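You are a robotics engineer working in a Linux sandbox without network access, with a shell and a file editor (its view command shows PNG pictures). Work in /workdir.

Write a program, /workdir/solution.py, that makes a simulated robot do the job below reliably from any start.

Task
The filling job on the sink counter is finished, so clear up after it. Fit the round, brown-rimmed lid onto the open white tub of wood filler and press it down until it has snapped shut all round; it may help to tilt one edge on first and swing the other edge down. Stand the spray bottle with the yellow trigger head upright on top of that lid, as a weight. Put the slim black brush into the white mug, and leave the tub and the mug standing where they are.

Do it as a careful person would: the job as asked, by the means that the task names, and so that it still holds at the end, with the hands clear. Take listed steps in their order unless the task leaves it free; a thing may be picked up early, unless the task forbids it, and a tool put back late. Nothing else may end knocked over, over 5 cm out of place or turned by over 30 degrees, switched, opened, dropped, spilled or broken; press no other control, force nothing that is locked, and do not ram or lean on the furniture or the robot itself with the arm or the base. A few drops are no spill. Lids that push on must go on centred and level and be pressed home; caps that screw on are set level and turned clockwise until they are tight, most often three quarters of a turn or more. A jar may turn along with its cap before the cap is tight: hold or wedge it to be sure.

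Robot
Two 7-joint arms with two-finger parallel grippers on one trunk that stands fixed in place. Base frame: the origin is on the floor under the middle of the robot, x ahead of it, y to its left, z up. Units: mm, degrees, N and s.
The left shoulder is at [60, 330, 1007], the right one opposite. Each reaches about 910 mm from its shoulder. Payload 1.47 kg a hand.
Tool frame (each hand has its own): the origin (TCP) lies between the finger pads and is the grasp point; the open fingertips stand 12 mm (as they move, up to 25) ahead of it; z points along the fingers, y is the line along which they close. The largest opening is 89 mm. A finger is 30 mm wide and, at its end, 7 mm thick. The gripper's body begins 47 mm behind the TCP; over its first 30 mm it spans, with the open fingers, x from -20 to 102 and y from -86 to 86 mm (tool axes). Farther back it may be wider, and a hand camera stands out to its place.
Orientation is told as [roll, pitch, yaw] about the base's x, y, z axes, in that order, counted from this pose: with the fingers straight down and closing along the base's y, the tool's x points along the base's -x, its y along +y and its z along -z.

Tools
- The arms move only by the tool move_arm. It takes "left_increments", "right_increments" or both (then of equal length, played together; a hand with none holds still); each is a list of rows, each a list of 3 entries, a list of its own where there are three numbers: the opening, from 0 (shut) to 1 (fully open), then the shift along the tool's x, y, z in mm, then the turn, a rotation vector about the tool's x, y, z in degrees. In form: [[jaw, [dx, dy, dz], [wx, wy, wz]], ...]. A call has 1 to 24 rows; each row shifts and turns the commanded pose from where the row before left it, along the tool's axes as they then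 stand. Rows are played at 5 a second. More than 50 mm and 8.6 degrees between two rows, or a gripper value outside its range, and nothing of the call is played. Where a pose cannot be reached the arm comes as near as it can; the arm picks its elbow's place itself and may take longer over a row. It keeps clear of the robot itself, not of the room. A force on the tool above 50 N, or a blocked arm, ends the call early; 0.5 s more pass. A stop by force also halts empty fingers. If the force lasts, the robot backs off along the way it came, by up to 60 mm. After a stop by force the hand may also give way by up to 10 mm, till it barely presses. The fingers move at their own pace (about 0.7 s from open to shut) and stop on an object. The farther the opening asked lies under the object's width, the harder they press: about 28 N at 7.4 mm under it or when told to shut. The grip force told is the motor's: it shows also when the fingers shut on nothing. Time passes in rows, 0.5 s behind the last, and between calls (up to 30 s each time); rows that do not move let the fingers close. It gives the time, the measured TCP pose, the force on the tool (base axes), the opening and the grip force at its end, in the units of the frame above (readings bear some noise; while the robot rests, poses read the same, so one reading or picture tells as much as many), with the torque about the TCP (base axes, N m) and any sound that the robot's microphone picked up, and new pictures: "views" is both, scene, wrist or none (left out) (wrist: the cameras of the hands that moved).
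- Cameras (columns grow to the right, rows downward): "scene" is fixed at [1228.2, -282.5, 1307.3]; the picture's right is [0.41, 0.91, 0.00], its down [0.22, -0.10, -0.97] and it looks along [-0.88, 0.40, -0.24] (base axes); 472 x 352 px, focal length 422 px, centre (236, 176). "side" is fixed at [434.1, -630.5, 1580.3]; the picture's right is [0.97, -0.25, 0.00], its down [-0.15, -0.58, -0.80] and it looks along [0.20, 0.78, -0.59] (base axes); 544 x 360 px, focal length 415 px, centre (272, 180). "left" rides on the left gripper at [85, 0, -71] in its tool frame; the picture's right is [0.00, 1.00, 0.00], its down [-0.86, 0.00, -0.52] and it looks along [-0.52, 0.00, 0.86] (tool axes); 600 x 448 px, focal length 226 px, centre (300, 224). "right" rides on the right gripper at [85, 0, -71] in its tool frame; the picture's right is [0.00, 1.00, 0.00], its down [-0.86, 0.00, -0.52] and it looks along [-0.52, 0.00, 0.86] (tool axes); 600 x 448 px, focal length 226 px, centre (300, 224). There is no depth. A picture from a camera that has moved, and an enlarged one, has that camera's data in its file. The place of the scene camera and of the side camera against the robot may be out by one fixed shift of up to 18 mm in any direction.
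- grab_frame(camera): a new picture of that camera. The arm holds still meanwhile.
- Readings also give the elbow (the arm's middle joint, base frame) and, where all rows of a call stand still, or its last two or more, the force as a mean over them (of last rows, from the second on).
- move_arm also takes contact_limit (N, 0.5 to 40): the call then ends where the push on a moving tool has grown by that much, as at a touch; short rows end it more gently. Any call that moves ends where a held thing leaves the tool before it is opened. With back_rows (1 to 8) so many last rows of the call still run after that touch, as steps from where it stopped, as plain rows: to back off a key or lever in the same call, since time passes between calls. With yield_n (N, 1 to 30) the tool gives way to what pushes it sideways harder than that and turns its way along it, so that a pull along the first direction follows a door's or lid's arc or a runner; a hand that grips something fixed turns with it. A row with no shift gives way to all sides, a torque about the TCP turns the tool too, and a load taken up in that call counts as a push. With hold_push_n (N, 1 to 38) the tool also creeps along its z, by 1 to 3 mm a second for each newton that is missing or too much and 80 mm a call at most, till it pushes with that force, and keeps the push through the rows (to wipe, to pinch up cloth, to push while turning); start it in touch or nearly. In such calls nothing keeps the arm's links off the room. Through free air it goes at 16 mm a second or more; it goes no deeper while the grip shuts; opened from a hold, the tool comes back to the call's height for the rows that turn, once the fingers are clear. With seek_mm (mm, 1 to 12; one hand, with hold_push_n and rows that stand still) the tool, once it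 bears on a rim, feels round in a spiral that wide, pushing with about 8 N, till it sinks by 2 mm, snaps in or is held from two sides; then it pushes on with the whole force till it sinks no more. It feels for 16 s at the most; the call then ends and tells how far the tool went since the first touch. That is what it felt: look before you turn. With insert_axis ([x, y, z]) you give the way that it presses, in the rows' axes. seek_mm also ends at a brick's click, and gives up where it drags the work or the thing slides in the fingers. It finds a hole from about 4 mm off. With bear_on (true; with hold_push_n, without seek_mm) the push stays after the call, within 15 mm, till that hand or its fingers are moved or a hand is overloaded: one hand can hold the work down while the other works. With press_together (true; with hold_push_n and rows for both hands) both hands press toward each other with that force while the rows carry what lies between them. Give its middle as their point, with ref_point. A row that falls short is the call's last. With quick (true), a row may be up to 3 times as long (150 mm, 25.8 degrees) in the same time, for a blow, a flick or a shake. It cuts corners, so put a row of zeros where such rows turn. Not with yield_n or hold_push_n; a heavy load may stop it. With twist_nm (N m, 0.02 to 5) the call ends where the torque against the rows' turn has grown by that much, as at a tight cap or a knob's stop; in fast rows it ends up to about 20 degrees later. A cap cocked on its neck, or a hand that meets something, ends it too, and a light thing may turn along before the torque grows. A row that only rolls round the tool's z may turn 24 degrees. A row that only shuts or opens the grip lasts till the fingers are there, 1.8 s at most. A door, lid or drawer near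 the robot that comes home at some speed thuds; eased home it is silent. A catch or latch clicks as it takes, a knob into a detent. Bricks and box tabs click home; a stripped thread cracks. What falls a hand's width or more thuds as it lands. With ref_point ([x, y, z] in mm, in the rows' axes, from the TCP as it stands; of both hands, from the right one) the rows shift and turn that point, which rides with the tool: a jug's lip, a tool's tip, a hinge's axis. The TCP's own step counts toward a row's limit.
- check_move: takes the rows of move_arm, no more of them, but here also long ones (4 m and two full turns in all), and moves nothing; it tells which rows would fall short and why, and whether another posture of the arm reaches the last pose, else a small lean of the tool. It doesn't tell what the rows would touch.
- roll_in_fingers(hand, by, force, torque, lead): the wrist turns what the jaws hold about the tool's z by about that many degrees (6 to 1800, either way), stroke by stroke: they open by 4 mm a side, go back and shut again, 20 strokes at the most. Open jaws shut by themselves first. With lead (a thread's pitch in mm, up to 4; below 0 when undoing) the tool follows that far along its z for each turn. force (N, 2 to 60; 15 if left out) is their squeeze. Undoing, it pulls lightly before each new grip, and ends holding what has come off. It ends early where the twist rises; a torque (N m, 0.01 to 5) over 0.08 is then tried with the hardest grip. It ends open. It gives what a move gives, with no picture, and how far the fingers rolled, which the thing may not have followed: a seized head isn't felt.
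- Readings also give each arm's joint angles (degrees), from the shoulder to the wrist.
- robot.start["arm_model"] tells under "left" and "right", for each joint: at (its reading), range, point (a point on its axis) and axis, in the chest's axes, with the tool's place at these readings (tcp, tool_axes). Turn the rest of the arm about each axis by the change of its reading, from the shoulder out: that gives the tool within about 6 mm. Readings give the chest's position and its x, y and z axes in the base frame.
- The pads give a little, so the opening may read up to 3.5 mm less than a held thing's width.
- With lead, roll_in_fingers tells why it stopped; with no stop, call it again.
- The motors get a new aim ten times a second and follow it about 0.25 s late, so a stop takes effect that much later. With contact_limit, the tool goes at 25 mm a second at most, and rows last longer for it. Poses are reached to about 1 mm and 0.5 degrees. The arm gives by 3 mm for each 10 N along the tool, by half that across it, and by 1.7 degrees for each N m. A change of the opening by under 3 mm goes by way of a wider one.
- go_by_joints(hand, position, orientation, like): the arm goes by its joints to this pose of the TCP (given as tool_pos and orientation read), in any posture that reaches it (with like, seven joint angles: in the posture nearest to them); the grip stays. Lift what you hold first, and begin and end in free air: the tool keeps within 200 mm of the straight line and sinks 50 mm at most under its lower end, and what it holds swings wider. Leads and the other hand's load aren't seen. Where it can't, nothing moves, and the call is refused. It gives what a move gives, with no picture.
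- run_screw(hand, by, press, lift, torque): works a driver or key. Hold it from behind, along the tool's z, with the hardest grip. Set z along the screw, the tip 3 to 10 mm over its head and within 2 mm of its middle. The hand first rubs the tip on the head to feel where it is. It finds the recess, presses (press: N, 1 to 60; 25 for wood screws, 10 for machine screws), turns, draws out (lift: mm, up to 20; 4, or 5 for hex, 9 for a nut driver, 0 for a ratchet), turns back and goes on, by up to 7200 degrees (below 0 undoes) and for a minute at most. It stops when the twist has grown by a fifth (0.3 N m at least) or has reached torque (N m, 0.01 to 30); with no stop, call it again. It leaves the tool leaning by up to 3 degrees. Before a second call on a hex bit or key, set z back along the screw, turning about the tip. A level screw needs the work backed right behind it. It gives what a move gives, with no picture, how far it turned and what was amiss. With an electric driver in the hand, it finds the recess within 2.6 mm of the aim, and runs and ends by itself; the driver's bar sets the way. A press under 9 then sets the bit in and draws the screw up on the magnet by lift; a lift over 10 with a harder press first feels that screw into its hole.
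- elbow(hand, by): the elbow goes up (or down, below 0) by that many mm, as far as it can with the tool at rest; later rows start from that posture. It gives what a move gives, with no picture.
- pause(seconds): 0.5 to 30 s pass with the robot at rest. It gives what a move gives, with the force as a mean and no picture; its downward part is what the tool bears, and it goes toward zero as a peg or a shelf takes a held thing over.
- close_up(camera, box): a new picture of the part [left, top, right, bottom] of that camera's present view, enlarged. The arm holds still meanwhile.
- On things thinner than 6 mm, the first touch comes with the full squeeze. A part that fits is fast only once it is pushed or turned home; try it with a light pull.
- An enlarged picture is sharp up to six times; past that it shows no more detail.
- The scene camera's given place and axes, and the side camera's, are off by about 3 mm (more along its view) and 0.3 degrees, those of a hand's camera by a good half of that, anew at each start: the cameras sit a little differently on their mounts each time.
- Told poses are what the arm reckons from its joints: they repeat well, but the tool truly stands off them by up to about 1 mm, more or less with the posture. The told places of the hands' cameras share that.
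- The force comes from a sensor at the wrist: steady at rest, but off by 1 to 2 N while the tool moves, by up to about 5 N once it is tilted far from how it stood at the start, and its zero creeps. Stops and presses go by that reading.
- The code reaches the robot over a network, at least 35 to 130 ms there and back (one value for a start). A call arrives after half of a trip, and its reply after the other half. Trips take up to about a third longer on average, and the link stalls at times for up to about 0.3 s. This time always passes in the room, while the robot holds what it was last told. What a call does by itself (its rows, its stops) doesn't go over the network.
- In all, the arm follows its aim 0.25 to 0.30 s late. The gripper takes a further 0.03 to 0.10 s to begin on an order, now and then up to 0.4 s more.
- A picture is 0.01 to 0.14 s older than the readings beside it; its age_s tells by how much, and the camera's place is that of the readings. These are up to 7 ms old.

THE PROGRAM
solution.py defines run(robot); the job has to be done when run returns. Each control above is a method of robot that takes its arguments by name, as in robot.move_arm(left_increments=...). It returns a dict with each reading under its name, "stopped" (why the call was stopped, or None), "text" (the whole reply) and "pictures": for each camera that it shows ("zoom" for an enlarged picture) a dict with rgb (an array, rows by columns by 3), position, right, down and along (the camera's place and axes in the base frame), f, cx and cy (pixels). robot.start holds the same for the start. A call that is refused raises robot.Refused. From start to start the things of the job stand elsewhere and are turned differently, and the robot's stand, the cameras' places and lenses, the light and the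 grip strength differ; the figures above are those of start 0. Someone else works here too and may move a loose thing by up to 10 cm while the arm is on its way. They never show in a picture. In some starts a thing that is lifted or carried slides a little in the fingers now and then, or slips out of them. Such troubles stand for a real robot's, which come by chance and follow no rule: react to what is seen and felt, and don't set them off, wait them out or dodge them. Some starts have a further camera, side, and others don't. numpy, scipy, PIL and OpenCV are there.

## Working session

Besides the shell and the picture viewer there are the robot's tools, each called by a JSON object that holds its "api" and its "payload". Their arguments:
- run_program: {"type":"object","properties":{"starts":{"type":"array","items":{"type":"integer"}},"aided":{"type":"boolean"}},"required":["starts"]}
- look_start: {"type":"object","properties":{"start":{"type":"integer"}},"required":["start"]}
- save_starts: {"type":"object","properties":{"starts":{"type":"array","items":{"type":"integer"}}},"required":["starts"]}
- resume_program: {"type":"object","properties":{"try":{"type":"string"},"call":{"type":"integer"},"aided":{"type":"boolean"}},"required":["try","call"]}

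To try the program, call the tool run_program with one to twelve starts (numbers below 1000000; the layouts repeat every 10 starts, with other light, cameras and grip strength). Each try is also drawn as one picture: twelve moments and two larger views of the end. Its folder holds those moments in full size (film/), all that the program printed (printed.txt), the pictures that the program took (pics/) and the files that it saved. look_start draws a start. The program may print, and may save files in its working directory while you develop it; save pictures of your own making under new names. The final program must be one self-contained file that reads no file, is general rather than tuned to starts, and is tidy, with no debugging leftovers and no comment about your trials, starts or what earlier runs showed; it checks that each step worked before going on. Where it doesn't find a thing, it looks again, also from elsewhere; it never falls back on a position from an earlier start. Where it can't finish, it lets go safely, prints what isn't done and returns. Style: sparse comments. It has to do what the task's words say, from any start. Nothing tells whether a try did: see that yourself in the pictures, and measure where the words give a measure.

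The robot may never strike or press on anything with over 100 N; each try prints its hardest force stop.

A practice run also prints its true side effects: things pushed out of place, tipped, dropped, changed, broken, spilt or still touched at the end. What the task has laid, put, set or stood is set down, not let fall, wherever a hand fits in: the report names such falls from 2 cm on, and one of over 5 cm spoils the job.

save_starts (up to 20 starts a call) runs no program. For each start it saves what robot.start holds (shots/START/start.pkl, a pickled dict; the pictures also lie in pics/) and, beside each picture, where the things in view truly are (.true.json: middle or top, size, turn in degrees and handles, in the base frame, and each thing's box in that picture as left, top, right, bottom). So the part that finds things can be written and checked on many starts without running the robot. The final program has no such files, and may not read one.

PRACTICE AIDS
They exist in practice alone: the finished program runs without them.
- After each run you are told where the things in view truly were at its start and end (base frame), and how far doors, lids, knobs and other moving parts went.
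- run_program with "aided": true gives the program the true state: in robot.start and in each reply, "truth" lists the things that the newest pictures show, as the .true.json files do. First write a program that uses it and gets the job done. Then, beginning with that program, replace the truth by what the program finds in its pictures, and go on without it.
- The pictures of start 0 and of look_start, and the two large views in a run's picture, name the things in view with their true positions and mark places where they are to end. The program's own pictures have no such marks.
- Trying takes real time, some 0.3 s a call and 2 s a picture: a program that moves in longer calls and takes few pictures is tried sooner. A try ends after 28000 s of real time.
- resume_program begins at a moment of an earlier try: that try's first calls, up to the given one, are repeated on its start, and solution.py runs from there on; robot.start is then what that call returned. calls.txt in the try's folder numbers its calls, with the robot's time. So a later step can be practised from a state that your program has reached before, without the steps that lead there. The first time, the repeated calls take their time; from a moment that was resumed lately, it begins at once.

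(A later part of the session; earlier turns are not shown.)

```bash
cd /workdir && cat src/g_job.py src/h_run.py
```

```text
# ---------------------------------------------------------------- the job

class Job:
    def __init__(self, robot):
        self.room = Room()
        self.things = self.room.things
        self.arms = [Arm(robot, self.room, hand) for hand in HANDS]
        self.arms[0].other, self.arms[1].other = self.arms[::-1]
        self.eyes = Eyes(robot, self.room, self.arms)
        self.waiting = {}
        self.top_felt = False

    def busy(self, arms):
        return [arm for arm in arms if length(arm.pos - self.waiting.get(arm.hand, np.zeros(3))) > 5]

    def glance(self, arm, bearing):
        for way in best_ways(glance_ways(arm, bearing), 15, from_here=True)[:1]:
            arm.play([way.stops[1].pose], 30, 8)

    def survey(self):
        """Look about until the counter and the things on it are found."""
        for i, bearings in enumerate(((-55, 35), (10, -25), (-90, 70), (-25, 5))):
            for arm, bearing in zip(self.arms, bearings):
                self.glance(arm, bearing)
            self.eyes.gather(HANDS)
            if i > 0 and self.eyes.survey():
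                break
        else:
            raise Failed("the lid, the tub, the mug and the bottle are not all to be seen")
        self.withdraw()
        self.eyes.gather(HANDS)
        self.eyes.place_counter()
        for name in ("tub", "mug", "bottle", "brush"):
            self.eyes.find(name)

    def withdraw(self):
        """Send the free arms to where they are out of the way and watch the counter."""
        middle = at(np.mean(list(self.things.values()), 0), self.room.counter.top + 40)
        for arm in self.busy(arm for arm in self.arms if not arm.load):
            begin(watch_ways(arm, middle), "a place to wait", 25)
            self.waiting[arm.hand] = arm.pos

    def start(self, ways, what, need=6.0):
        """Begin the best way; an arm that is at work goes on if it does nearly as well."""
        own = [way for way in ways if [way.arm] == self.busy(self.arms)]
        if own:
            try:
                return begin(own, what, need, least=45)
            except Failed:
                pass
        self.withdraw()
        return begin(ways, what, need)

    def locate(self, name):
        """Where the thing is now; looks from other places if it is not seen from here."""
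        if not self.eyes.find(name):
            self.withdraw()
            if not self.eyes.find(name, everywhere=True) and not self.look_round(lambda: self.eyes.find(name, everywhere=True)):
                raise Failed(f"the {name} is nowhere to be seen")
        return self.things[name]

    def look_round(self, found):
        """Look at the counter from further places until found() says so."""
        counter, seen = self.room.counter, False
        for v, arm in itertools.product((300, 480, 120), self.arms):
            try:
                begin(watch_ways(arm, counter.corner + counter.axes @ [-80, v, 0], (360, 440, 520)), "a place to look from", 25)
            except Failed:
                continue
            seen = found()
            self.withdraw()
            if seen:
                break
        return seen

    def drift(self, name):
        """How far the thing stands from where it was last seen."""
        before = self.things[name]
        return self.locate(name) - before

    def has_moved(self, name, tolerance=8.0):
        """Whether the thing is seen elsewhere; a hand that hides it does not count as that."""
        before = self.things[name]
        if self.eyes.find(name) and length((self.things[name] - before)[:2]) > tolerance:
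            return True
        self.things[name] = before
        return False

    def put_back(self, arm):
        """Set the held thing down where it was taken."""
        load = arm.load
        above, down, away = load.way_back
        if load.name == "brush":
            begin([Way(arm, [above])], "the place of the brush", 0)
            arm.feel(down.pose[0] - above.pose[0] - UP * 4, 3.0, 3.0)
        else:
            rot = self.upright(arm, down.pose[1]) if load.name == "bottle" else down.pose[1]
            if length((arm.pos - above.pose[0])[:2]) > 20:
                arm.shift(UP * 35, step=12)
            arm.move((at(above.pose[0], max(arm.aim[0][2], above.pose[0][2])), rot), step=20, degrees=4)
            arm.feel(UP * (down.pose[0][2] - arm.aim[0][2] - 6), 3.0, 3.0)
        arm.release(away.opening)
        self.things[load.name] = load.home
        arm.shift(away.pose[0] - down.pose[0], step=10)

    # The lid

    def pinch_spot(self):
        """A place at the front edge that the lid can slide to and be pinched at."""
        counter, lid = self.room.counter, self.things["lid"]
        best = (-np.inf, None)
        for along in (0, 40, -40, 80, -80, 120, 160, -120, 200, 250):
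            spot = lid + counter.edge * along + counter.inward * (LID_INSET - counter.inset(lid))
            path = np.linspace(lid, spot, 12) + UP * 5
            gaps = np.min([self.room.thing_distance(name, path) for name in self.things if name != "lid"]
                          + [counter.SINK_U - counter.local(path)[:, 0]], 0) - LID_R
            if not LID_R < (spot - counter.corner) @ counter.edge < counter.EDGE_LENGTH - LID_R:
                continue
            self.things["lid"] = spot
            ways = best_ways(lid_ways(self.arms, self.room, spot), 3)
            self.things["lid"] = lid
            if ways:
                worth = ways[0].worth - 0.05 * abs(along) + 2 * min(0, gaps.min() - min(gaps[0], 8))
                best = max(best, (worth, spot), key=lambda pair: pair[0])
            if best[0] > 45:
                break
        if best[1] is None:
            raise Failed("there is no place at the counter's edge where the lid can be pinched")
        return best[1]

    def touch(self, way, spot, above=8.0, below=6.0):
        """Feel with the fingertips for the surface at the spot; gives its height."""
        arm = way.arm
        arm.move((spot + way.offset + UP * above, arm.aim[1]), step=15)
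        if not arm.feel(-UP * (above + below)):
            arm.shift(UP * 45)
            raise Failed("the fingertips did not meet the lid")
        return arm.pos[2] - way.offset[2]

    def slide_lid(self):
        """Slide the lid until its rim overhangs the counter's edge."""
        counter = self.room.counter
        spot, way = self.pinch_spot(), None
        for _ in range(10):
            lid = self.things["lid"]
            if abs(counter.inset(lid) - LID_INSET) < 3 and abs((spot - lid) @ counter.edge) < 20:
                return
            finger = UP * LID_H + counter.inward * 10
            if not way:
                way = self.start(fingertip_ways(self.arms, [lid + finger, spot + finger], ["lid"]), "the lid")
                if length(self.drift("lid")) > 15:
                    raise Failed("the lid was moved")
            height = self.touch(way, self.things["lid"] + finger, *(() if self.top_felt else (18, 14)))
            if self.has_moved("lid"):
                way.arm.shift(UP * 50)
                raise Failed("the lid was moved")
            if not self.top_felt:
                self.room.set_top(height - LID_H + 0.3)
                self.eyes.place_counter()
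                self.top_felt, counter = True, self.room.counter
                spot = at(spot + counter.inward * (LID_INSET - counter.inset(spot)), counter.top)
            way.arm.shift(-UP * 5.5)
            way.arm.shift(at(spot - self.things["lid"], 0), step=6)
            way.arm.shift(UP * 50)
            self.things["lid"] = spot
            if length(self.drift("lid")) > 40:
                way = None
        raise Failed("the lid would not slide to the counter's edge")

    def hook_lid(self):
        """Pinch the overhanging rim, hook the far edge on the tub, swing the near edge down and let go."""
        way = self.start(lid_ways(self.arms, self.room, self.things["lid"]), "the lid's rim", 3)
        arm, (before, pinch, lift, rise, above, _, _) = way.arm, way.stops
        if self.has_moved("lid", 6):
            raise Failed("the lid was moved")
        if not arm.play([pinch.pose], 6, 5, contact_limit=6) or self.has_moved("lid", 6):
            arm.move(before.pose, step=10)
            raise Failed("the lid did not come between the fingers")
        arm.take(lift.load, 6, 13, (lift, pinch, before))
        arm.move(lift.pose, step=8)
        arm.move(rise.pose, above.pose, step=20)

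        def hooked(tilt, over, high):
            return hooked_pose(self.things["tub"], above.pose[1], middle, droop, tilt, over, high)

        for _ in range(7):
            middle, droop = self.eyes.held_lid(arm)
            if middle is None:
                self.locate("tub")
                middle, droop = PINCH, 0
            elif length(hooked(0, 0, HOVER)[0] - arm.aim[0]) < 8:
                arm.move(hooked(20, 12, 20), step=10, degrees=4)
                arm.move(hooked(20, 12, -3), hooked(20, 7, -1), step=3)
                arm.move(hooked(20, -2, 0.5), step=1.5)
                arm.move(hooked(10, -1, 0.5), step=2, degrees=1.5)
                middle, droop = self.eyes.held_lid(arm)
                if middle is not None and length((hooked(10, -1, 0.5)[0] - arm.aim[0])[:2]) < 8:
                    break
                middle, droop = PINCH, 0
                arm.shift(UP * 35, step=10)
            arm.move(hooked(0, 0, HOVER), step=15, degrees=5)
        else:
            raise Failed("the lid could not be lined up with the tub")
        arm.shift(UP * 2)
        arm.release(17)
        self.things["lid"] = self.things["tub"] + UP * (SEATED_H - LID_H)
        arm.shift(-arm.aim[1][:, 2] * 25, step=3)
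        arm.shift(-above.pose[1][:, 2] * 25 + UP * 30)

    def nudge_lid(self, low):
        """Push in the side of the lid that hangs over the tub's rim."""
        way = self.start(nudge_ways(self.arms, self.things["lid"], low), "the lid's low side")
        if not self.has_moved("lid"):
            way.arm.move(way.stops[1].pose, step=10)
            way.arm.play([way.stops[2].pose], 2, 5, contact_limit=8)
            way.arm.move(way.stops[1].pose, way.stops[0].pose, step=10)

    def press(self, way, spot):
        """Press on the spot with about 27 N; gives its height under that force."""
        arm = way.arm
        arm.move((spot + way.offset + UP * 3, arm.aim[1]), step=15)
        rest = arm.force[2]
        for depth in (14, 6, 3, 3):
            if not arm.play([(arm.aim[0] - UP * depth, arm.aim[1])], 2.5, 5) or arm.force[2] - rest > 24:
                break
        height = arm.pos[2] - way.offset[2]
        arm.move((spot + way.offset + UP * 8, arm.aim[1]), step=8)
        return height

    def press_lid(self):
        """Centre the lid on the tub and press it until it has snapped shut all round."""
        top = self.room.counter.top
        for attempt in range(6):
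            middle = self.things["lid"] + UP * LID_H
            way = self.start(fingertip_ways(self.arms, [middle, *ring(middle, 44, 4)], ["lid", "tub"]), "the lid on the tub")
            arm, drift = way.arm, self.drift("lid")
            if self.things["lid"][2] < top + TUB_H / 2:
                raise Failed("the lid has come off the tub")
            if length(drift) > 15:
                continue
            middle = at(middle + drift, top + SEATED_H)
            heights = []
            for spot in ring(middle, 44, 4):
                heights.append(self.touch(way, spot, 16 if len(heights) < 2 else max(heights) + 4 - middle[2] + np.ptp(heights)))
                arm.shift(UP * 18)
            print("rim", np.array(heights) - top)
            if np.ptp(heights) > 1.3 and attempt < 4:
                arm.shift(UP * 30)
                self.nudge_lid(unit(np.array([heights[2] - heights[0], heights[3] - heights[1], 1e-6])))
                self.locate("lid")
                continue
            middle[2] = np.mean(heights)
            heights = [self.press(way, spot) - top for spot in (middle, *ring(middle, 44, 4))]
            arm.shift(UP * 35)
            print("pressed", np.array(heights), [arm.snaps for arm in self.arms])
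            if max(heights) < SHUT_H + (3.0 if any(arm.snaps for arm in self.arms) else -1.5):
                self.things["lid"] = at(self.things["lid"], top + SHUT_H - LID_H)
                self.things["tub"] = at(self.things["lid"], top)
                return
        raise Failed("the lid has not snapped shut")

    def close_tub(self):
        if self.locate("lid")[2] < self.room.counter.top + TUB_H / 2:
            self.locate("tub")
            self.slide_lid()
            self.hook_lid()
        self.press_lid()

    # The bottle

    def swing(self, arm):
        """How far to the side the held bottle's weight hangs from where it should."""
        force, moment = (arm.weigh() - arm.load.tare) @ arm.rot.T
        if force[2] > -3:
            return np.zeros(3), False
        return at(np.cross(force, moment) / (force @ force) - arm.rot[:, 2] * NECK_AHEAD, 0), True

    def upright(self, arm, rot):
        """The hand's axes, turned about the vertical as near as rot, with which the held bottle hangs plumb."""
        swing, _ = self.swing(arm)
        if length(swing) < 20:
            return rot
        swing = rot @ arm.rot.T @ swing
        return turn(np.cross(UP, swing), min(25, math.degrees(length(swing) / 170))) @ rot

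    def bear(self, arm, pose):
        """Carry the bottle to the pose, and feel on the way whether it still hangs as it was taken."""
        for part in between(arm.aim, pose, 100, 40):
            arm.move(part, step=20, degrees=4)
            swing, borne = self.swing(arm)
            print("swing", swing, borne, arm.opening)
            if not borne or length(swing) > 20 or arm.opening < arm.held_width - 7:
                raise Failed("the bottle has slid in the fingers")

    def take_bottle(self, goal):
        way = self.start(bottle_ways(self.arms, self.room, goal), "the bottle", 4)
        arm, (before, grasp, lift, rise, *_) = way.arm, way.stops
        drift = self.drift("bottle")
        if length(drift) > 10:
            raise Failed("the bottle was moved")
        for stop in (before, grasp, lift, rise):
            stop.pose = (stop.pose[0] + drift, stop.pose[1])
        arm.move(before.pose)
        for pose in between(before.pose, grasp.pose, 30, 5):
            if not arm.play([pose], 10, 5, contact_limit=4) or self.has_moved("bottle"):
                arm.move(before.pose, step=10)
                raise Failed("the bottle did not come between the fingers")
        lift.load.tare = arm.weigh()
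        arm.take(lift.load, NECK_WIDTH - 8, NECK_WIDTH + 6, (lift, grasp, before))
        arm.move(lift.pose, step=5)
        self.bear(arm, rise.pose)
        return way

    def stand_bottle(self):
        self.withdraw()
        goal = self.locate("lid") + UP * LID_H
        if length(self.locate("bottle") - goal) < 12:
            return
        way = self.take_bottle(goal)
        arm, (*_, above, down, away) = way.arm, way.stops
        for _ in range(3):
            drift = at(self.things["lid"] - goal, 0)
            self.bear(arm, (above.pose[0] + drift, above.pose[1]))
            if self.has_moved("lid"):
                continue
            if arm.feel(-UP * 33, 3.0) and not self.has_moved("lid", 12):
                break
            arm.move((above.pose[0] + drift, above.pose[1]), step=10)
        else:
            raise Failed("the bottle did not come to stand on the lid")
        print("down", arm.pos - down.pose[0])
        arm.release(76)
        self.things["bottle"] = goal + drift
        arm.shift(away.pose[0] - down.pose[0], step=12)
        self.withdraw()
        if length(self.locate("lid") + UP * LID_H - self.locate("bottle")) > 12:
            raise Failed("the bottle does not stand on the middle of the lid")

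    # The brush

    def brush_way(self):
        """The best way to pinch the brush among those that let it go into the mug."""
        rated = []
        for way in best_ways(brush_pick_ways(self.arms, self.room), 5)[:14]:
            if rated and max(worth for worth, _ in rated) > way.worth + 66:
                break
            found = best_ways(brush_drop_ways(way.arm, self.things["mug"], way.load))
            if found:
                rated.append((way.worth + found[0].worth, way))
        if not rated:
            raise Failed("there is no way to bring the brush into the mug")
        return max(rated, key=lambda pair: pair[0])[1]

    def take_brush(self):
        way = begin([self.brush_way()], "the brush", 5)
        arm, axis = way.arm, self.room.brush_axis
        if length(self.drift("brush")) > 10 or axis @ self.room.brush_axis < 0.98:
            raise Failed("the brush was moved")
        pos, rot = brush_grip(self.room, *way.grip)
        back = way.stops[0].pose[0] - way.stops[1].pose[0]
        load = brush_load(self.room, way.grip[0], (pos, rot))
        above, down = Stop(pos + back * 0.4, rot, 10, ["counter"], load), Stop(pos, rot, 10)
        away = Stop(pos + back, rot, BRUSH_GAP)
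        arm.move(above.pose, step=12)
        if not self.has_moved("brush"):
            arm.move((pos + UP * 4, rot), step=12)
            if arm.feel(-UP * 7):
                arm.shift(UP * 1.0)
            if arm.pos[2] < pos[2] + 4 and not self.has_moved("brush"):
                print("brush", way.grip, arm.hand, arm.pos - pos)
                arm.take(load, 4, 13, (above, down, away))
                arm.move(above.pose, (pos + back * 1.3, rot), step=10)
                return arm
        arm.move(away.pose, step=12)
        raise Failed("the brush did not come between the fingers")

    def stow_brush(self):
        self.withdraw()
        self.locate("mug")
        self.locate("brush")
        arm = self.take_brush()
        for _ in range(5):
            way = begin(brush_drop_ways(arm, self.things["mug"], arm.load), "the mug")
            swing, drift = self.eyes.held_brush(arm), self.drift("mug")
            if swing > 4 or length(drift) > 12:
                continue
            above, (pos, rot), (away, _) = (stop.pose for stop in way.stops)
            arm.move((above[0] + drift, rot))
            met = arm.feel(pos + drift - UP * 8 - arm.aim[0], 2.0, 4)
            print("in mug", met, arm.pos - pos - drift, arm.opening)
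            if not self.has_moved("mug", 15) and met and arm.pos[2] < pos[2] + 25:
                break
            arm.move((above[0] + drift, rot), step=10)
        else:
            raise Failed("the brush did not go into the mug")
        arm.shift(UP * 2)
        arm.release(22)
        del self.things["brush"]
        arm.shift(away - pos, step=8)
        self.withdraw()
        self.locate("mug")
        if not self.eyes.brush_in_mug() and not self.look_round(self.eyes.brush_in_mug):
            raise Failed("the brush is not seen in the mug")

    def recover(self):
        """Set down what is held and bring the arms back."""
        for _ in range(3):
            try:
                for arm in self.arms:
                    if arm.load:
                        self.put_back(arm)
                return self.withdraw()
            except Failed as trouble:
                print(trouble)

    def persist(self, step, tries=6):
        """Do the step; after a mishap, begin it anew."""
        for _ in range(tries):
            try:
                step()
                return True
            except Failed as trouble:
                print(trouble)
                self.recover()
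        return False


def run(robot):
    job = Job(robot)
    try:
        job.survey()
    except Failed as trouble:
        print(f"Nothing is done: {trouble}.")
        return
    steps = {"the lid is not shut": job.close_tub, "the bottle is not on the lid": job.stand_bottle,
             "the brush is not in the mug": job.stow_brush}
    for missing, step in steps.items():
        if not job.persist(step):
            print(f"Not done: {missing}.")
```

```bash
cd /workdir && cat src/f_eyes.py devlog.py ed.py sl.py devres.py
```

```text
# ---------------------------------------------------------------- finding things

OUTLINES = {"lid": lid_outline, "tub": tub_outline, "mug": mug_outline, "bottle": bottle_outline, "brush": brush_outline}
TURNS = {"bottle": range(0, 360, 30), "brush": range(0, 360, 6)}
EXTENTS = {"lid": (LID_R, -10, 20), "tub": (TUB_R, 0, TUB_H), "mug": (MUG_R, 40, MUG_H + 10),
           "bottle": (45, 190, BOTTLE_H + 10), "brush": (BRUSH_L / 2, -5, 5)}
LIKELY, SURE = 0.3, 0.55  # merits from which a sight counts, and from which no wider search is needed


def merit_of(shares):
    """How well an outline fits, from its shares in each view."""
    each = shares[:, 1] - 0.3 * shares[:, 0]
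    return float(np.sum(np.where(each > 0, each, each / 2)))


class Sight:
    """An outline fitted to the views, from a peak of the search."""

    def __init__(self, views, outline, peak, height_doubt=0.01):
        _, place, degrees, shifts = peak
        x, self.shifts, shares = fit(views, lambda x: [(outline, (x[:3], turn(UP, x[3])))], [*place, degrees],
                                     [30, 30, height_doubt, 20], shifts)
        self.views, self.foot, self.degrees, self.shares = views, x[:3], x[3], shares[:, 0]
        self.merit = merit_of(self.shares)


def best_sight(sights):
    return max(sights, key=lambda sight: sight.merit, default=None)


def shaft_scores(views, poses, first, last):
    """How well a stretch of the brush's shaft shows at each pose."""
    outline, nudges = functools.partial(shaft_outline, first=first, last=last), box_points((-1, -1, -1), (1, 1, 1), 1)
    scores = np.zeros(len(poses))
    for view, (i, pose) in itertools.product(views, enumerate(poses)):
        agree, seen = Probes(view, outline, pose).score(nudges * view.doubt, 4)
        scores[i] += (agree - 0.2 * seen).max()
    return scores


class Eyes:
    """Takes the pictures and keeps the room's things where they are seen."""

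    def __init__(self, robot, room, arms):
        self.robot, self.room = robot, room
        self.arms = {arm.hand: arm for arm in arms}
        self.first = robot.start["pictures"]
        self.mounts, self.offsets = {}, {}
        for hand, arm in self.arms.items():
            picture = self.first[hand]
            axes = np.array([picture["right"], picture["down"], picture["along"]])
            self.mounts[hand] = ((picture["position"] - arm.pos) @ arm.rot, axes @ arm.rot)
        self.overview = [self.view(camera, picture) for camera, picture in self.first.items()]

    def view(self, camera, picture, skip=()):
        view = View(picture, camera, 2.0 if camera in self.arms else 4.0 if camera in self.offsets else 10.0)
        view.offset = self.offsets.get(camera, 0)
        view.eye = view.eye - view.offset
        view.hide([solid for arm in self.arms.values() for solid in arm.solids()] + self.room.solids(skip))
        return view

    def lens(self, camera):
        """The camera as it stands now, with its first picture."""
        picture = dict(self.first[camera])
        if camera in self.arms:
            arm, (place, axes) = self.arms[camera], self.mounts[camera]
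            picture["position"] = arm.pos + arm.rot @ place
            picture["right"], picture["down"], picture["along"] = axes @ arm.rot.T
        return picture

    def look(self, points, skip):
        """New views, enlarged on the points, from the cameras that show some of them."""
        views = []
        for camera in self.first:
            view = self.view(camera, self.lens(camera), skip)
            pixels = view.pixels(points)
            if np.mean(look_up(view.nearest, pixels[None]) > length(points.mean(0) - view.eye) - 60) < 0.1:
                continue
            pixels = np.clip(pixels[pixels[:, 0] > -1e4], 0, view.size)
            low, high = pixels.min(0), pixels.max(0)
            half = view.size / 2 * np.clip(((high - low) / view.size).max(), 1 / 5, 1)
            middle = np.clip((low + high) / 2, half, view.size - half)
            box = np.round(np.concatenate([middle - half, middle + half])).astype(int).tolist()
            views.append(self.view(camera, self.robot.close_up(camera=camera, box=box)["pictures"]["zoom"], skip))
        return views

    def look_at(self, name, middle, reach):
        radius, low, high = EXTENTS[name]
        points = [ring(middle + UP * h, (radius + reach) * share) for h in (low, high) for share in (0.3, 0.65, 1)]
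        return self.look(np.vstack(points), (name, "tub") if name == "lid" else (name,))

    def spot(self, name, views, middle, reach):
        """The best sight of the thing within reach of middle, at any level it can stand at."""
        counter, levels = self.room.counter, [(OUTLINES[name], BRUSH_R if name == "brush" else 0)]
        levels += {"lid": [(shut_outline, SHUT_H - LID_H)], "bottle": [(bottle_outline, SHUT_H)]}.get(name, [])
        sights = []
        for outline, height in levels:
            if reach > 50 or abs(counter.top + height - middle[2]) < 20:
                peaks = search(views, outline, at(middle, counter.top + height), reach, TURNS.get(name, (0,)), 4.0,
                               lambda places: counter.margin(places) > -25)
                sights += [Sight(views, outline, peak) for peak in peaks if peak[0] > peaks[0][0] / 2]
        return best_sight(sights)

    def note(self, name, sight):
        self.room.things[name] = sight.foot
        if name == "brush":
            self.room.brush_axis = heading(sight.degrees)
        if name == "lid" and sight.foot[2] > self.room.counter.top + TUB_H / 2:
            self.room.things["tub"] = at(sight.foot, self.room.counter.top)

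    def calibrate(self, sight):
        """Learn how far off the fixed cameras stand from a thing that a hand's camera has seen too."""
        good = {view.camera: view.offset + shift for view, shift, share in zip(sight.views, sight.shifts, sight.shares)
                if share[1] > 0.6}
        if good.keys() & self.arms.keys():
            self.offsets.update({camera: offset for camera, offset in good.items() if camera not in self.arms})

    def find(self, name, everywhere=False):
        """Look for the thing where it was, then round that place; tells whether it was found."""
        counter, last = self.room.counter, self.room.things.get(name)
        sight = None if last is None else self.spot(name, self.look_at(name, last, 25), last, 16)
        if not sight or sight.merit < SURE or length(sight.foot - last) > 7:
            middle, reach = (counter.corner + counter.axes @ [-130, 290, 0], 380) if everywhere or last is None else (last, 130)
            sight = self.spot(name, self.look_at(name, middle, reach), middle, reach) or sight
            if not sight or sight.merit < LIKELY / 2:
                return False
            sight = self.spot(name, self.look_at(name, sight.foot, 25), sight.foot, 16)
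        if not sight or sight.merit < LIKELY:
            return False
        self.note(name, sight)
        self.calibrate(sight)
        return True

    def gather(self, cameras):
        """Add whole pictures to the overview."""
        self.overview += [self.view(camera, self.robot.grab_frame(camera=camera)["pictures"][camera]) for camera in cameras]

    def survey(self):
        """Find the counter and what stands on it in the overview; tells whether that worked."""
        def in_reach(places):
            return (places[..., 0] > -100) & (np.abs(np.hypot(places[..., 0], places[..., 1]) - 650) < 350)

        views = self.overview
        peaks = [peak for z in range(800, 1100, 30) for peak in search(views, lid_outline, at((200, 0), z), 850, (0,), 8, in_reach)]
        if not peaks:
            return False
        sights = {"lid": Sight(views, lid_outline, max(peaks, key=lambda peak: peak[0]), 30)}
        for name in ("tub", "mug", "bottle"):
            peaks = search(views, OUTLINES[name], sights["lid"].foot, 650, TURNS.get(name, (0,))[::2], 6, in_reach)
            sights[name] = best_sight(Sight(views, OUTLINES[name], peak) for peak in peaks)
        self.log = sights
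        if not all(sight and sight.merit > SURE for sight in sights.values()):
            return False
        self.room.things.update({name: sight.foot for name, sight in sights.items()})
        self.calibrate(sights["lid"])
        for view in views:
            view.hide(self.room.solids(()))
            view.eye = view.eye - self.offsets.get(view.camera, 0)
        self.room.counter = find_counter(views, sights["lid"].foot, list(self.room.things.values()))
        return True

    def place_counter(self):
        self.room.counter = fit_counter(self.overview, self.room.counter)

    def held_lid(self, arm):
        """The held lid's middle in the tool frame as if it did not droop, and its droop; notes where the tub stands."""
        ahead, tub = arm.rot[:, 2], self.room.things["tub"]
        level = tool_axes(np.cross(ahead, np.cross(UP, ahead)), ahead)

        def parts(x):
            axes = turn(level[:, 1], x[3]) @ level
            rim = arm.pos + arm.rot @ x[:3] - ahead * LID_R
            return [(lid_outline, (rim + axes @ [LID_R, 0, -LID_H / 2], axes)), (tub_outline, (at(x[4:], tub[2]), np.eye(3)))]

        lid = ring(arm.pos + arm.rot @ PINCH, LID_R + 12)
        views = self.look(np.vstack([lid + UP * 12, lid - UP * 40, ring(tub, TUB_R + 12)]), ("lid", "tub"))
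        doubts, fits = [3, 1.5, 4, 8, 15, 15], []
        for peak, droop in itertools.product(search(views, tub_outline, tub, 24)[:1], range(0, 33, 8)):
            fits.append(fit(views, parts, [*PINCH, droop, *peak[1][:2]], doubts, peak[3] / 2, (9, 6, 4, 2.5, 1.5, 1.5)))
        x, _, shares = max(fits, key=lambda found: merit_of(found[2].reshape(-1, 2)), default=(None, None, None))
        self.log = x, shares, views, parts, _
        if x is None or min(merit_of(shares[:, 0]), merit_of(shares[:, 1])) < LIKELY:
            return None, 0
        self.room.things["tub"] = at(x[4:], tub[2])
        return x[:3], x[3]

    def held_brush(self, arm):
        """See how far the brush has swung between the fingers; gives that angle and turns the load by it."""
        points = arm.load.points
        axis = unit(points[0] - points[-1])
        pivot = points[0] + axis * (([0, 0, tip_reach(arm.opening) - 5] - points[0]) @ axis)
        swings = np.arange(-48, 49, 3)
        tips = np.array([turn([0, 1, 0], swing) @ (points[0] - pivot) for swing in swings])
        views = self.look(arm.pos + (pivot + np.vstack([tips * 0.1, tips * 0.5, tips])) @ arm.rot.T, ("brush",))
        poses = [(arm.pos + arm.rot @ pivot, arm.rot @ tool_axes([0, 1, 0], tip)) for tip in tips]
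        scores = shaft_scores([view for view in views if view.camera != arm.hand], poses, 10, length(tips[0]) - 8)
        scores -= np.minimum(0.02 * np.abs(swings), 0.2)
        swing = swings[scores.argmax()] if scores.max() > 0.35 else 0
        arm.load.points = pivot + (points - pivot) @ turn([0, 1, 0], swing).T
        self.log = scores.max(), swing
        return abs(swing)

    def brush_in_mug(self):
        """Whether the brush is seen leaning on the mug's rim from inside."""
        rim = self.room.things["mug"] + UP * MUG_H
        views = self.look(np.vstack([ring(rim + UP * h, r) for h in (-20, 50) for r in (20, 80)]), ("mug", "brush"))
        poses = [(rim + heading(bearing) * 36, turn(UP, bearing) @ turn([0, 1, 0], -slope))
                 for bearing, slope in itertools.product(range(0, 360, 6), (40, 48, 56, 64))]
        self.log = shaft_scores(views, poses, -12, 32).max()
        return self.log > 0.9
"""Development wrapper: logs what the real eyes find against the truth (aided) and dumps the looks."""
import sys,os,pickle,time
sys.path.insert(0,'/workdir')
import lib
from devworld import *
LOG=open('log.txt','w')
def log(*a): print(*a,file=LOG,flush=True)
class Spy:
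    def __init__(s,robot): s._r=robot; s.start=robot.start; s.Refused=robot.Refused; s.T={}; s.fresh={}; s.clock=0; s.n=0; s.pics=[]; s.take(robot.start)
    def take(s,rep):
        t={t['name']:t for t in rep.get('truth') or []}; s.T.update(t); s.fresh.update(t); s.clock=rep.get('clock',s.clock)
    def __getattr__(s,k):
        f=getattr(s._r,k)
        def g(**kw):
            rep=f(**kw); s.take(rep); s.n+=1
            if k in('close_up','grab_frame'): s.pics.append((kw['camera'],dict(list(rep['pictures'].values())[0])))
            heard=rep['text'].partition('heard:')[2].split('\n')[0]
            if heard: log('    heard',s.n,heard)
            if rep.get('stopped') and 'contact_limit' not in kw: log('    STOP',s.n,rep['stopped'])
            return rep
        return g
def foot(t,name):
    r=Room(); set_truth(r,{NAMES[name]:t}); p=r.things[name]
    if name=='lid': p[2]=t['centre'][2]-4.7
    return p
class LogEyes(Eyes):
    k=0
    def look(self,points,skip):
        self.robot.pics=[]; views=Eyes.look(self,points,skip); self.k+=1
        pics={c:{**p,'rgb':cv2.imencode('.jpg',p['rgb'],[1,93])[1]} for c,p in self.robot.pics}
        state={h:dict(pos=a.pos,rot=a.rot,opening=a.opening,posture=a.posture,load=a.load and (a.load.name,a.load.points)) for h,a in self.arms.items()}
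        pickle.dump(dict(label=skip[0],pics=pics,truth=dict(self.robot.fresh),arms=state,things=dict(self.room.things),axis=self.room.brush_axis,offsets=dict(self.offsets),counter=(self.room.counter.corner,self.room.counter.degrees)),open('look_%03d.pkl'%self.k,'wb'))
        return views
    def spot(self,name,views,middle,reach):
        t0=time.process_time(); s=Eyes.spot(self,name,views,middle,reach); t=self.robot.fresh.get(NAMES[name]); self.robot.fresh={}
        err=''
        if s and t:
            e=s.foot-foot(t,name); err='err %s%s'%(e,' BAD' if length(e)>7 and s.merit>LIKELY else '')+(' yaw %.0f'%((s.degrees-t['yaw']+180)%360-180) if name=='brush' else '')+(' tilt %d'%t['tilt'] if t['tilt']>1 else '')
        log('  %.0fs #%d L%d'%(self.robot.clock,self.robot.n,self.k),name,reach,s and '%s moved %.0f merit %.2f'%(s.foot,length((s.foot-middle)[:2]),s.merit),s and ' '.join('%s%d/%d'%(v.camera[:2],q[1]*100,q[0]*100) for v,q in zip(views,s.shares)),err,'%.1fs'%(time.process_time()-t0))
        return s
    def survey(self):
        self.log={}; ok=Eyes.survey(self)
        for k,s in self.log.items():
            t=self.robot.T.get(NAMES[k]); log('survey',k,s and (s.foot,round(s.merit,2),t and s.foot-foot(t,k)))
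        log('offsets',self.offsets); return ok
    def place_counter(self):
        Eyes.place_counter(self); log('counter',self.room.counter.corner,round(self.room.counter.degrees,1))
    def held_lid(self,arm):
        self.robot.fresh={}; r=Eyes.held_lid(self,arm); x,sh,vs,parts,_=self.log; T=self.robot.fresh; err=''
        if x is not None and 'lid' in T and NAMES['tub'] in T:
            (o,(p,R)),_=parts(x); tub=foot(T[NAMES['tub']],'tub'); err='rel err %s true rel %s tilt %d'%((p+R[:,2]*LID_H/2-at(x[4:],self.room.counter.top))-(T['lid']['centre']-tub),T['lid']['centre']-tub,T['lid']['tilt'])
        log('  %.0fs #%d L%d'%(self.robot.clock,self.robot.n,self.k),'held_lid',r[0] is not None,x,x is not None and ' '.join('%s%d/%d,%d/%d'%(v.camera[:2],*(q[:,::-1].ravel()*100)) for v,q in zip(vs,sh)),err); return r
    def held_brush(self,arm):
        self.robot.fresh={}; r=Eyes.held_brush(self,arm); t=self.robot.fresh.get(NAMES['brush'])
        log('  %.0fs #%d L%d'%(self.robot.clock,self.robot.n,self.k),'held_brush %.2f %d'%self.log,t and (t['centre']-arm.pos)@arm.rot-arm.load.points[3]); return r
    def brush_in_mug(self):
        r=Eyes.brush_in_mug(self); log('  %.0fs #%d L%d'%(self.robot.clock,self.robot.n,self.k),'brush_in_mug',r,'%.2f'%self.log); return r
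def dev_run(robot):
    spy=Spy(robot); lib.Eyes=LogEyes
    def both(*a):
        log('>> %.0fs #%d'%(spy.clock,spy.n),*a)
        if not (a and isinstance(a[0],str) and a[0] in ('rim','pressed','swing','down','brush','in mug')): print('%.0fs #%d'%(spy.clock,spy.n),*a)
    lib.print=both
    pickle.dump({k:v for k,v in robot.start.items() if k!='pictures'},open('start.pkl','wb'))
    lib.run(spy); print('end %.0fs'%spy.clock,spy.n,'calls')
def edit(p,*pairs):
    s=open(p).read()
    for a,b in pairs:
        assert s.count(a)==1,(p,a,s.count(a))
        s=s.replace(a,b)
    open(p,'w').write(s)
def span(p,a,b,new):
    s=open(p).read(); i=s.index(a); j=s.index(b,i) if b else len(s)
    open(p,'w').write(s[:i]+new+s[j:])
import sys
from dset import *
run=glob.glob('/workdir/runs/'+sys.argv[1])[0]; ims=[]
for n in sys.argv[2:]:
    d=load(run+'/look_%03d.pkl'%int(n))
    print(n,{k:(t['centre'],t['tilt']) for k,t in d['truth'].items() if k in NAMES.values()},{h:(a['pos'],a['opening']) for h,a in d['arms'].items()})
    for c in ('scene','side','right','left'):
        im=cv2.resize(d['pics'][c]['rgb'],(400,300),interpolation=cv2.INTER_AREA) if c in d['pics'] else np.zeros((300,400,3),np.uint8)
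        cv2.putText(im,n+' '+c,(3,14),0,.5,(255,255,0)); ims.append(im)
sheet(ims,4)
from deveyes import *
def resumed(robot,s):
    S=pickle.load(open('/workdir/shots/%d/start.pkl'%s,'rb'))
    robot.start['pictures']=S['pictures']
    for k in S: robot.start.setdefault(k,S[k])
    robot.start.update({k:v for k,v in robot.pause(seconds=.5).items() if k not in('pictures',)})
    T={}
    for c in S['pictures']: T.update({t['name']:t for t in json.load(open('/workdir/shots/%d/pics/000_%s.true.json'%(s,c)))['things']})
    return make(robot,T)
import json
```

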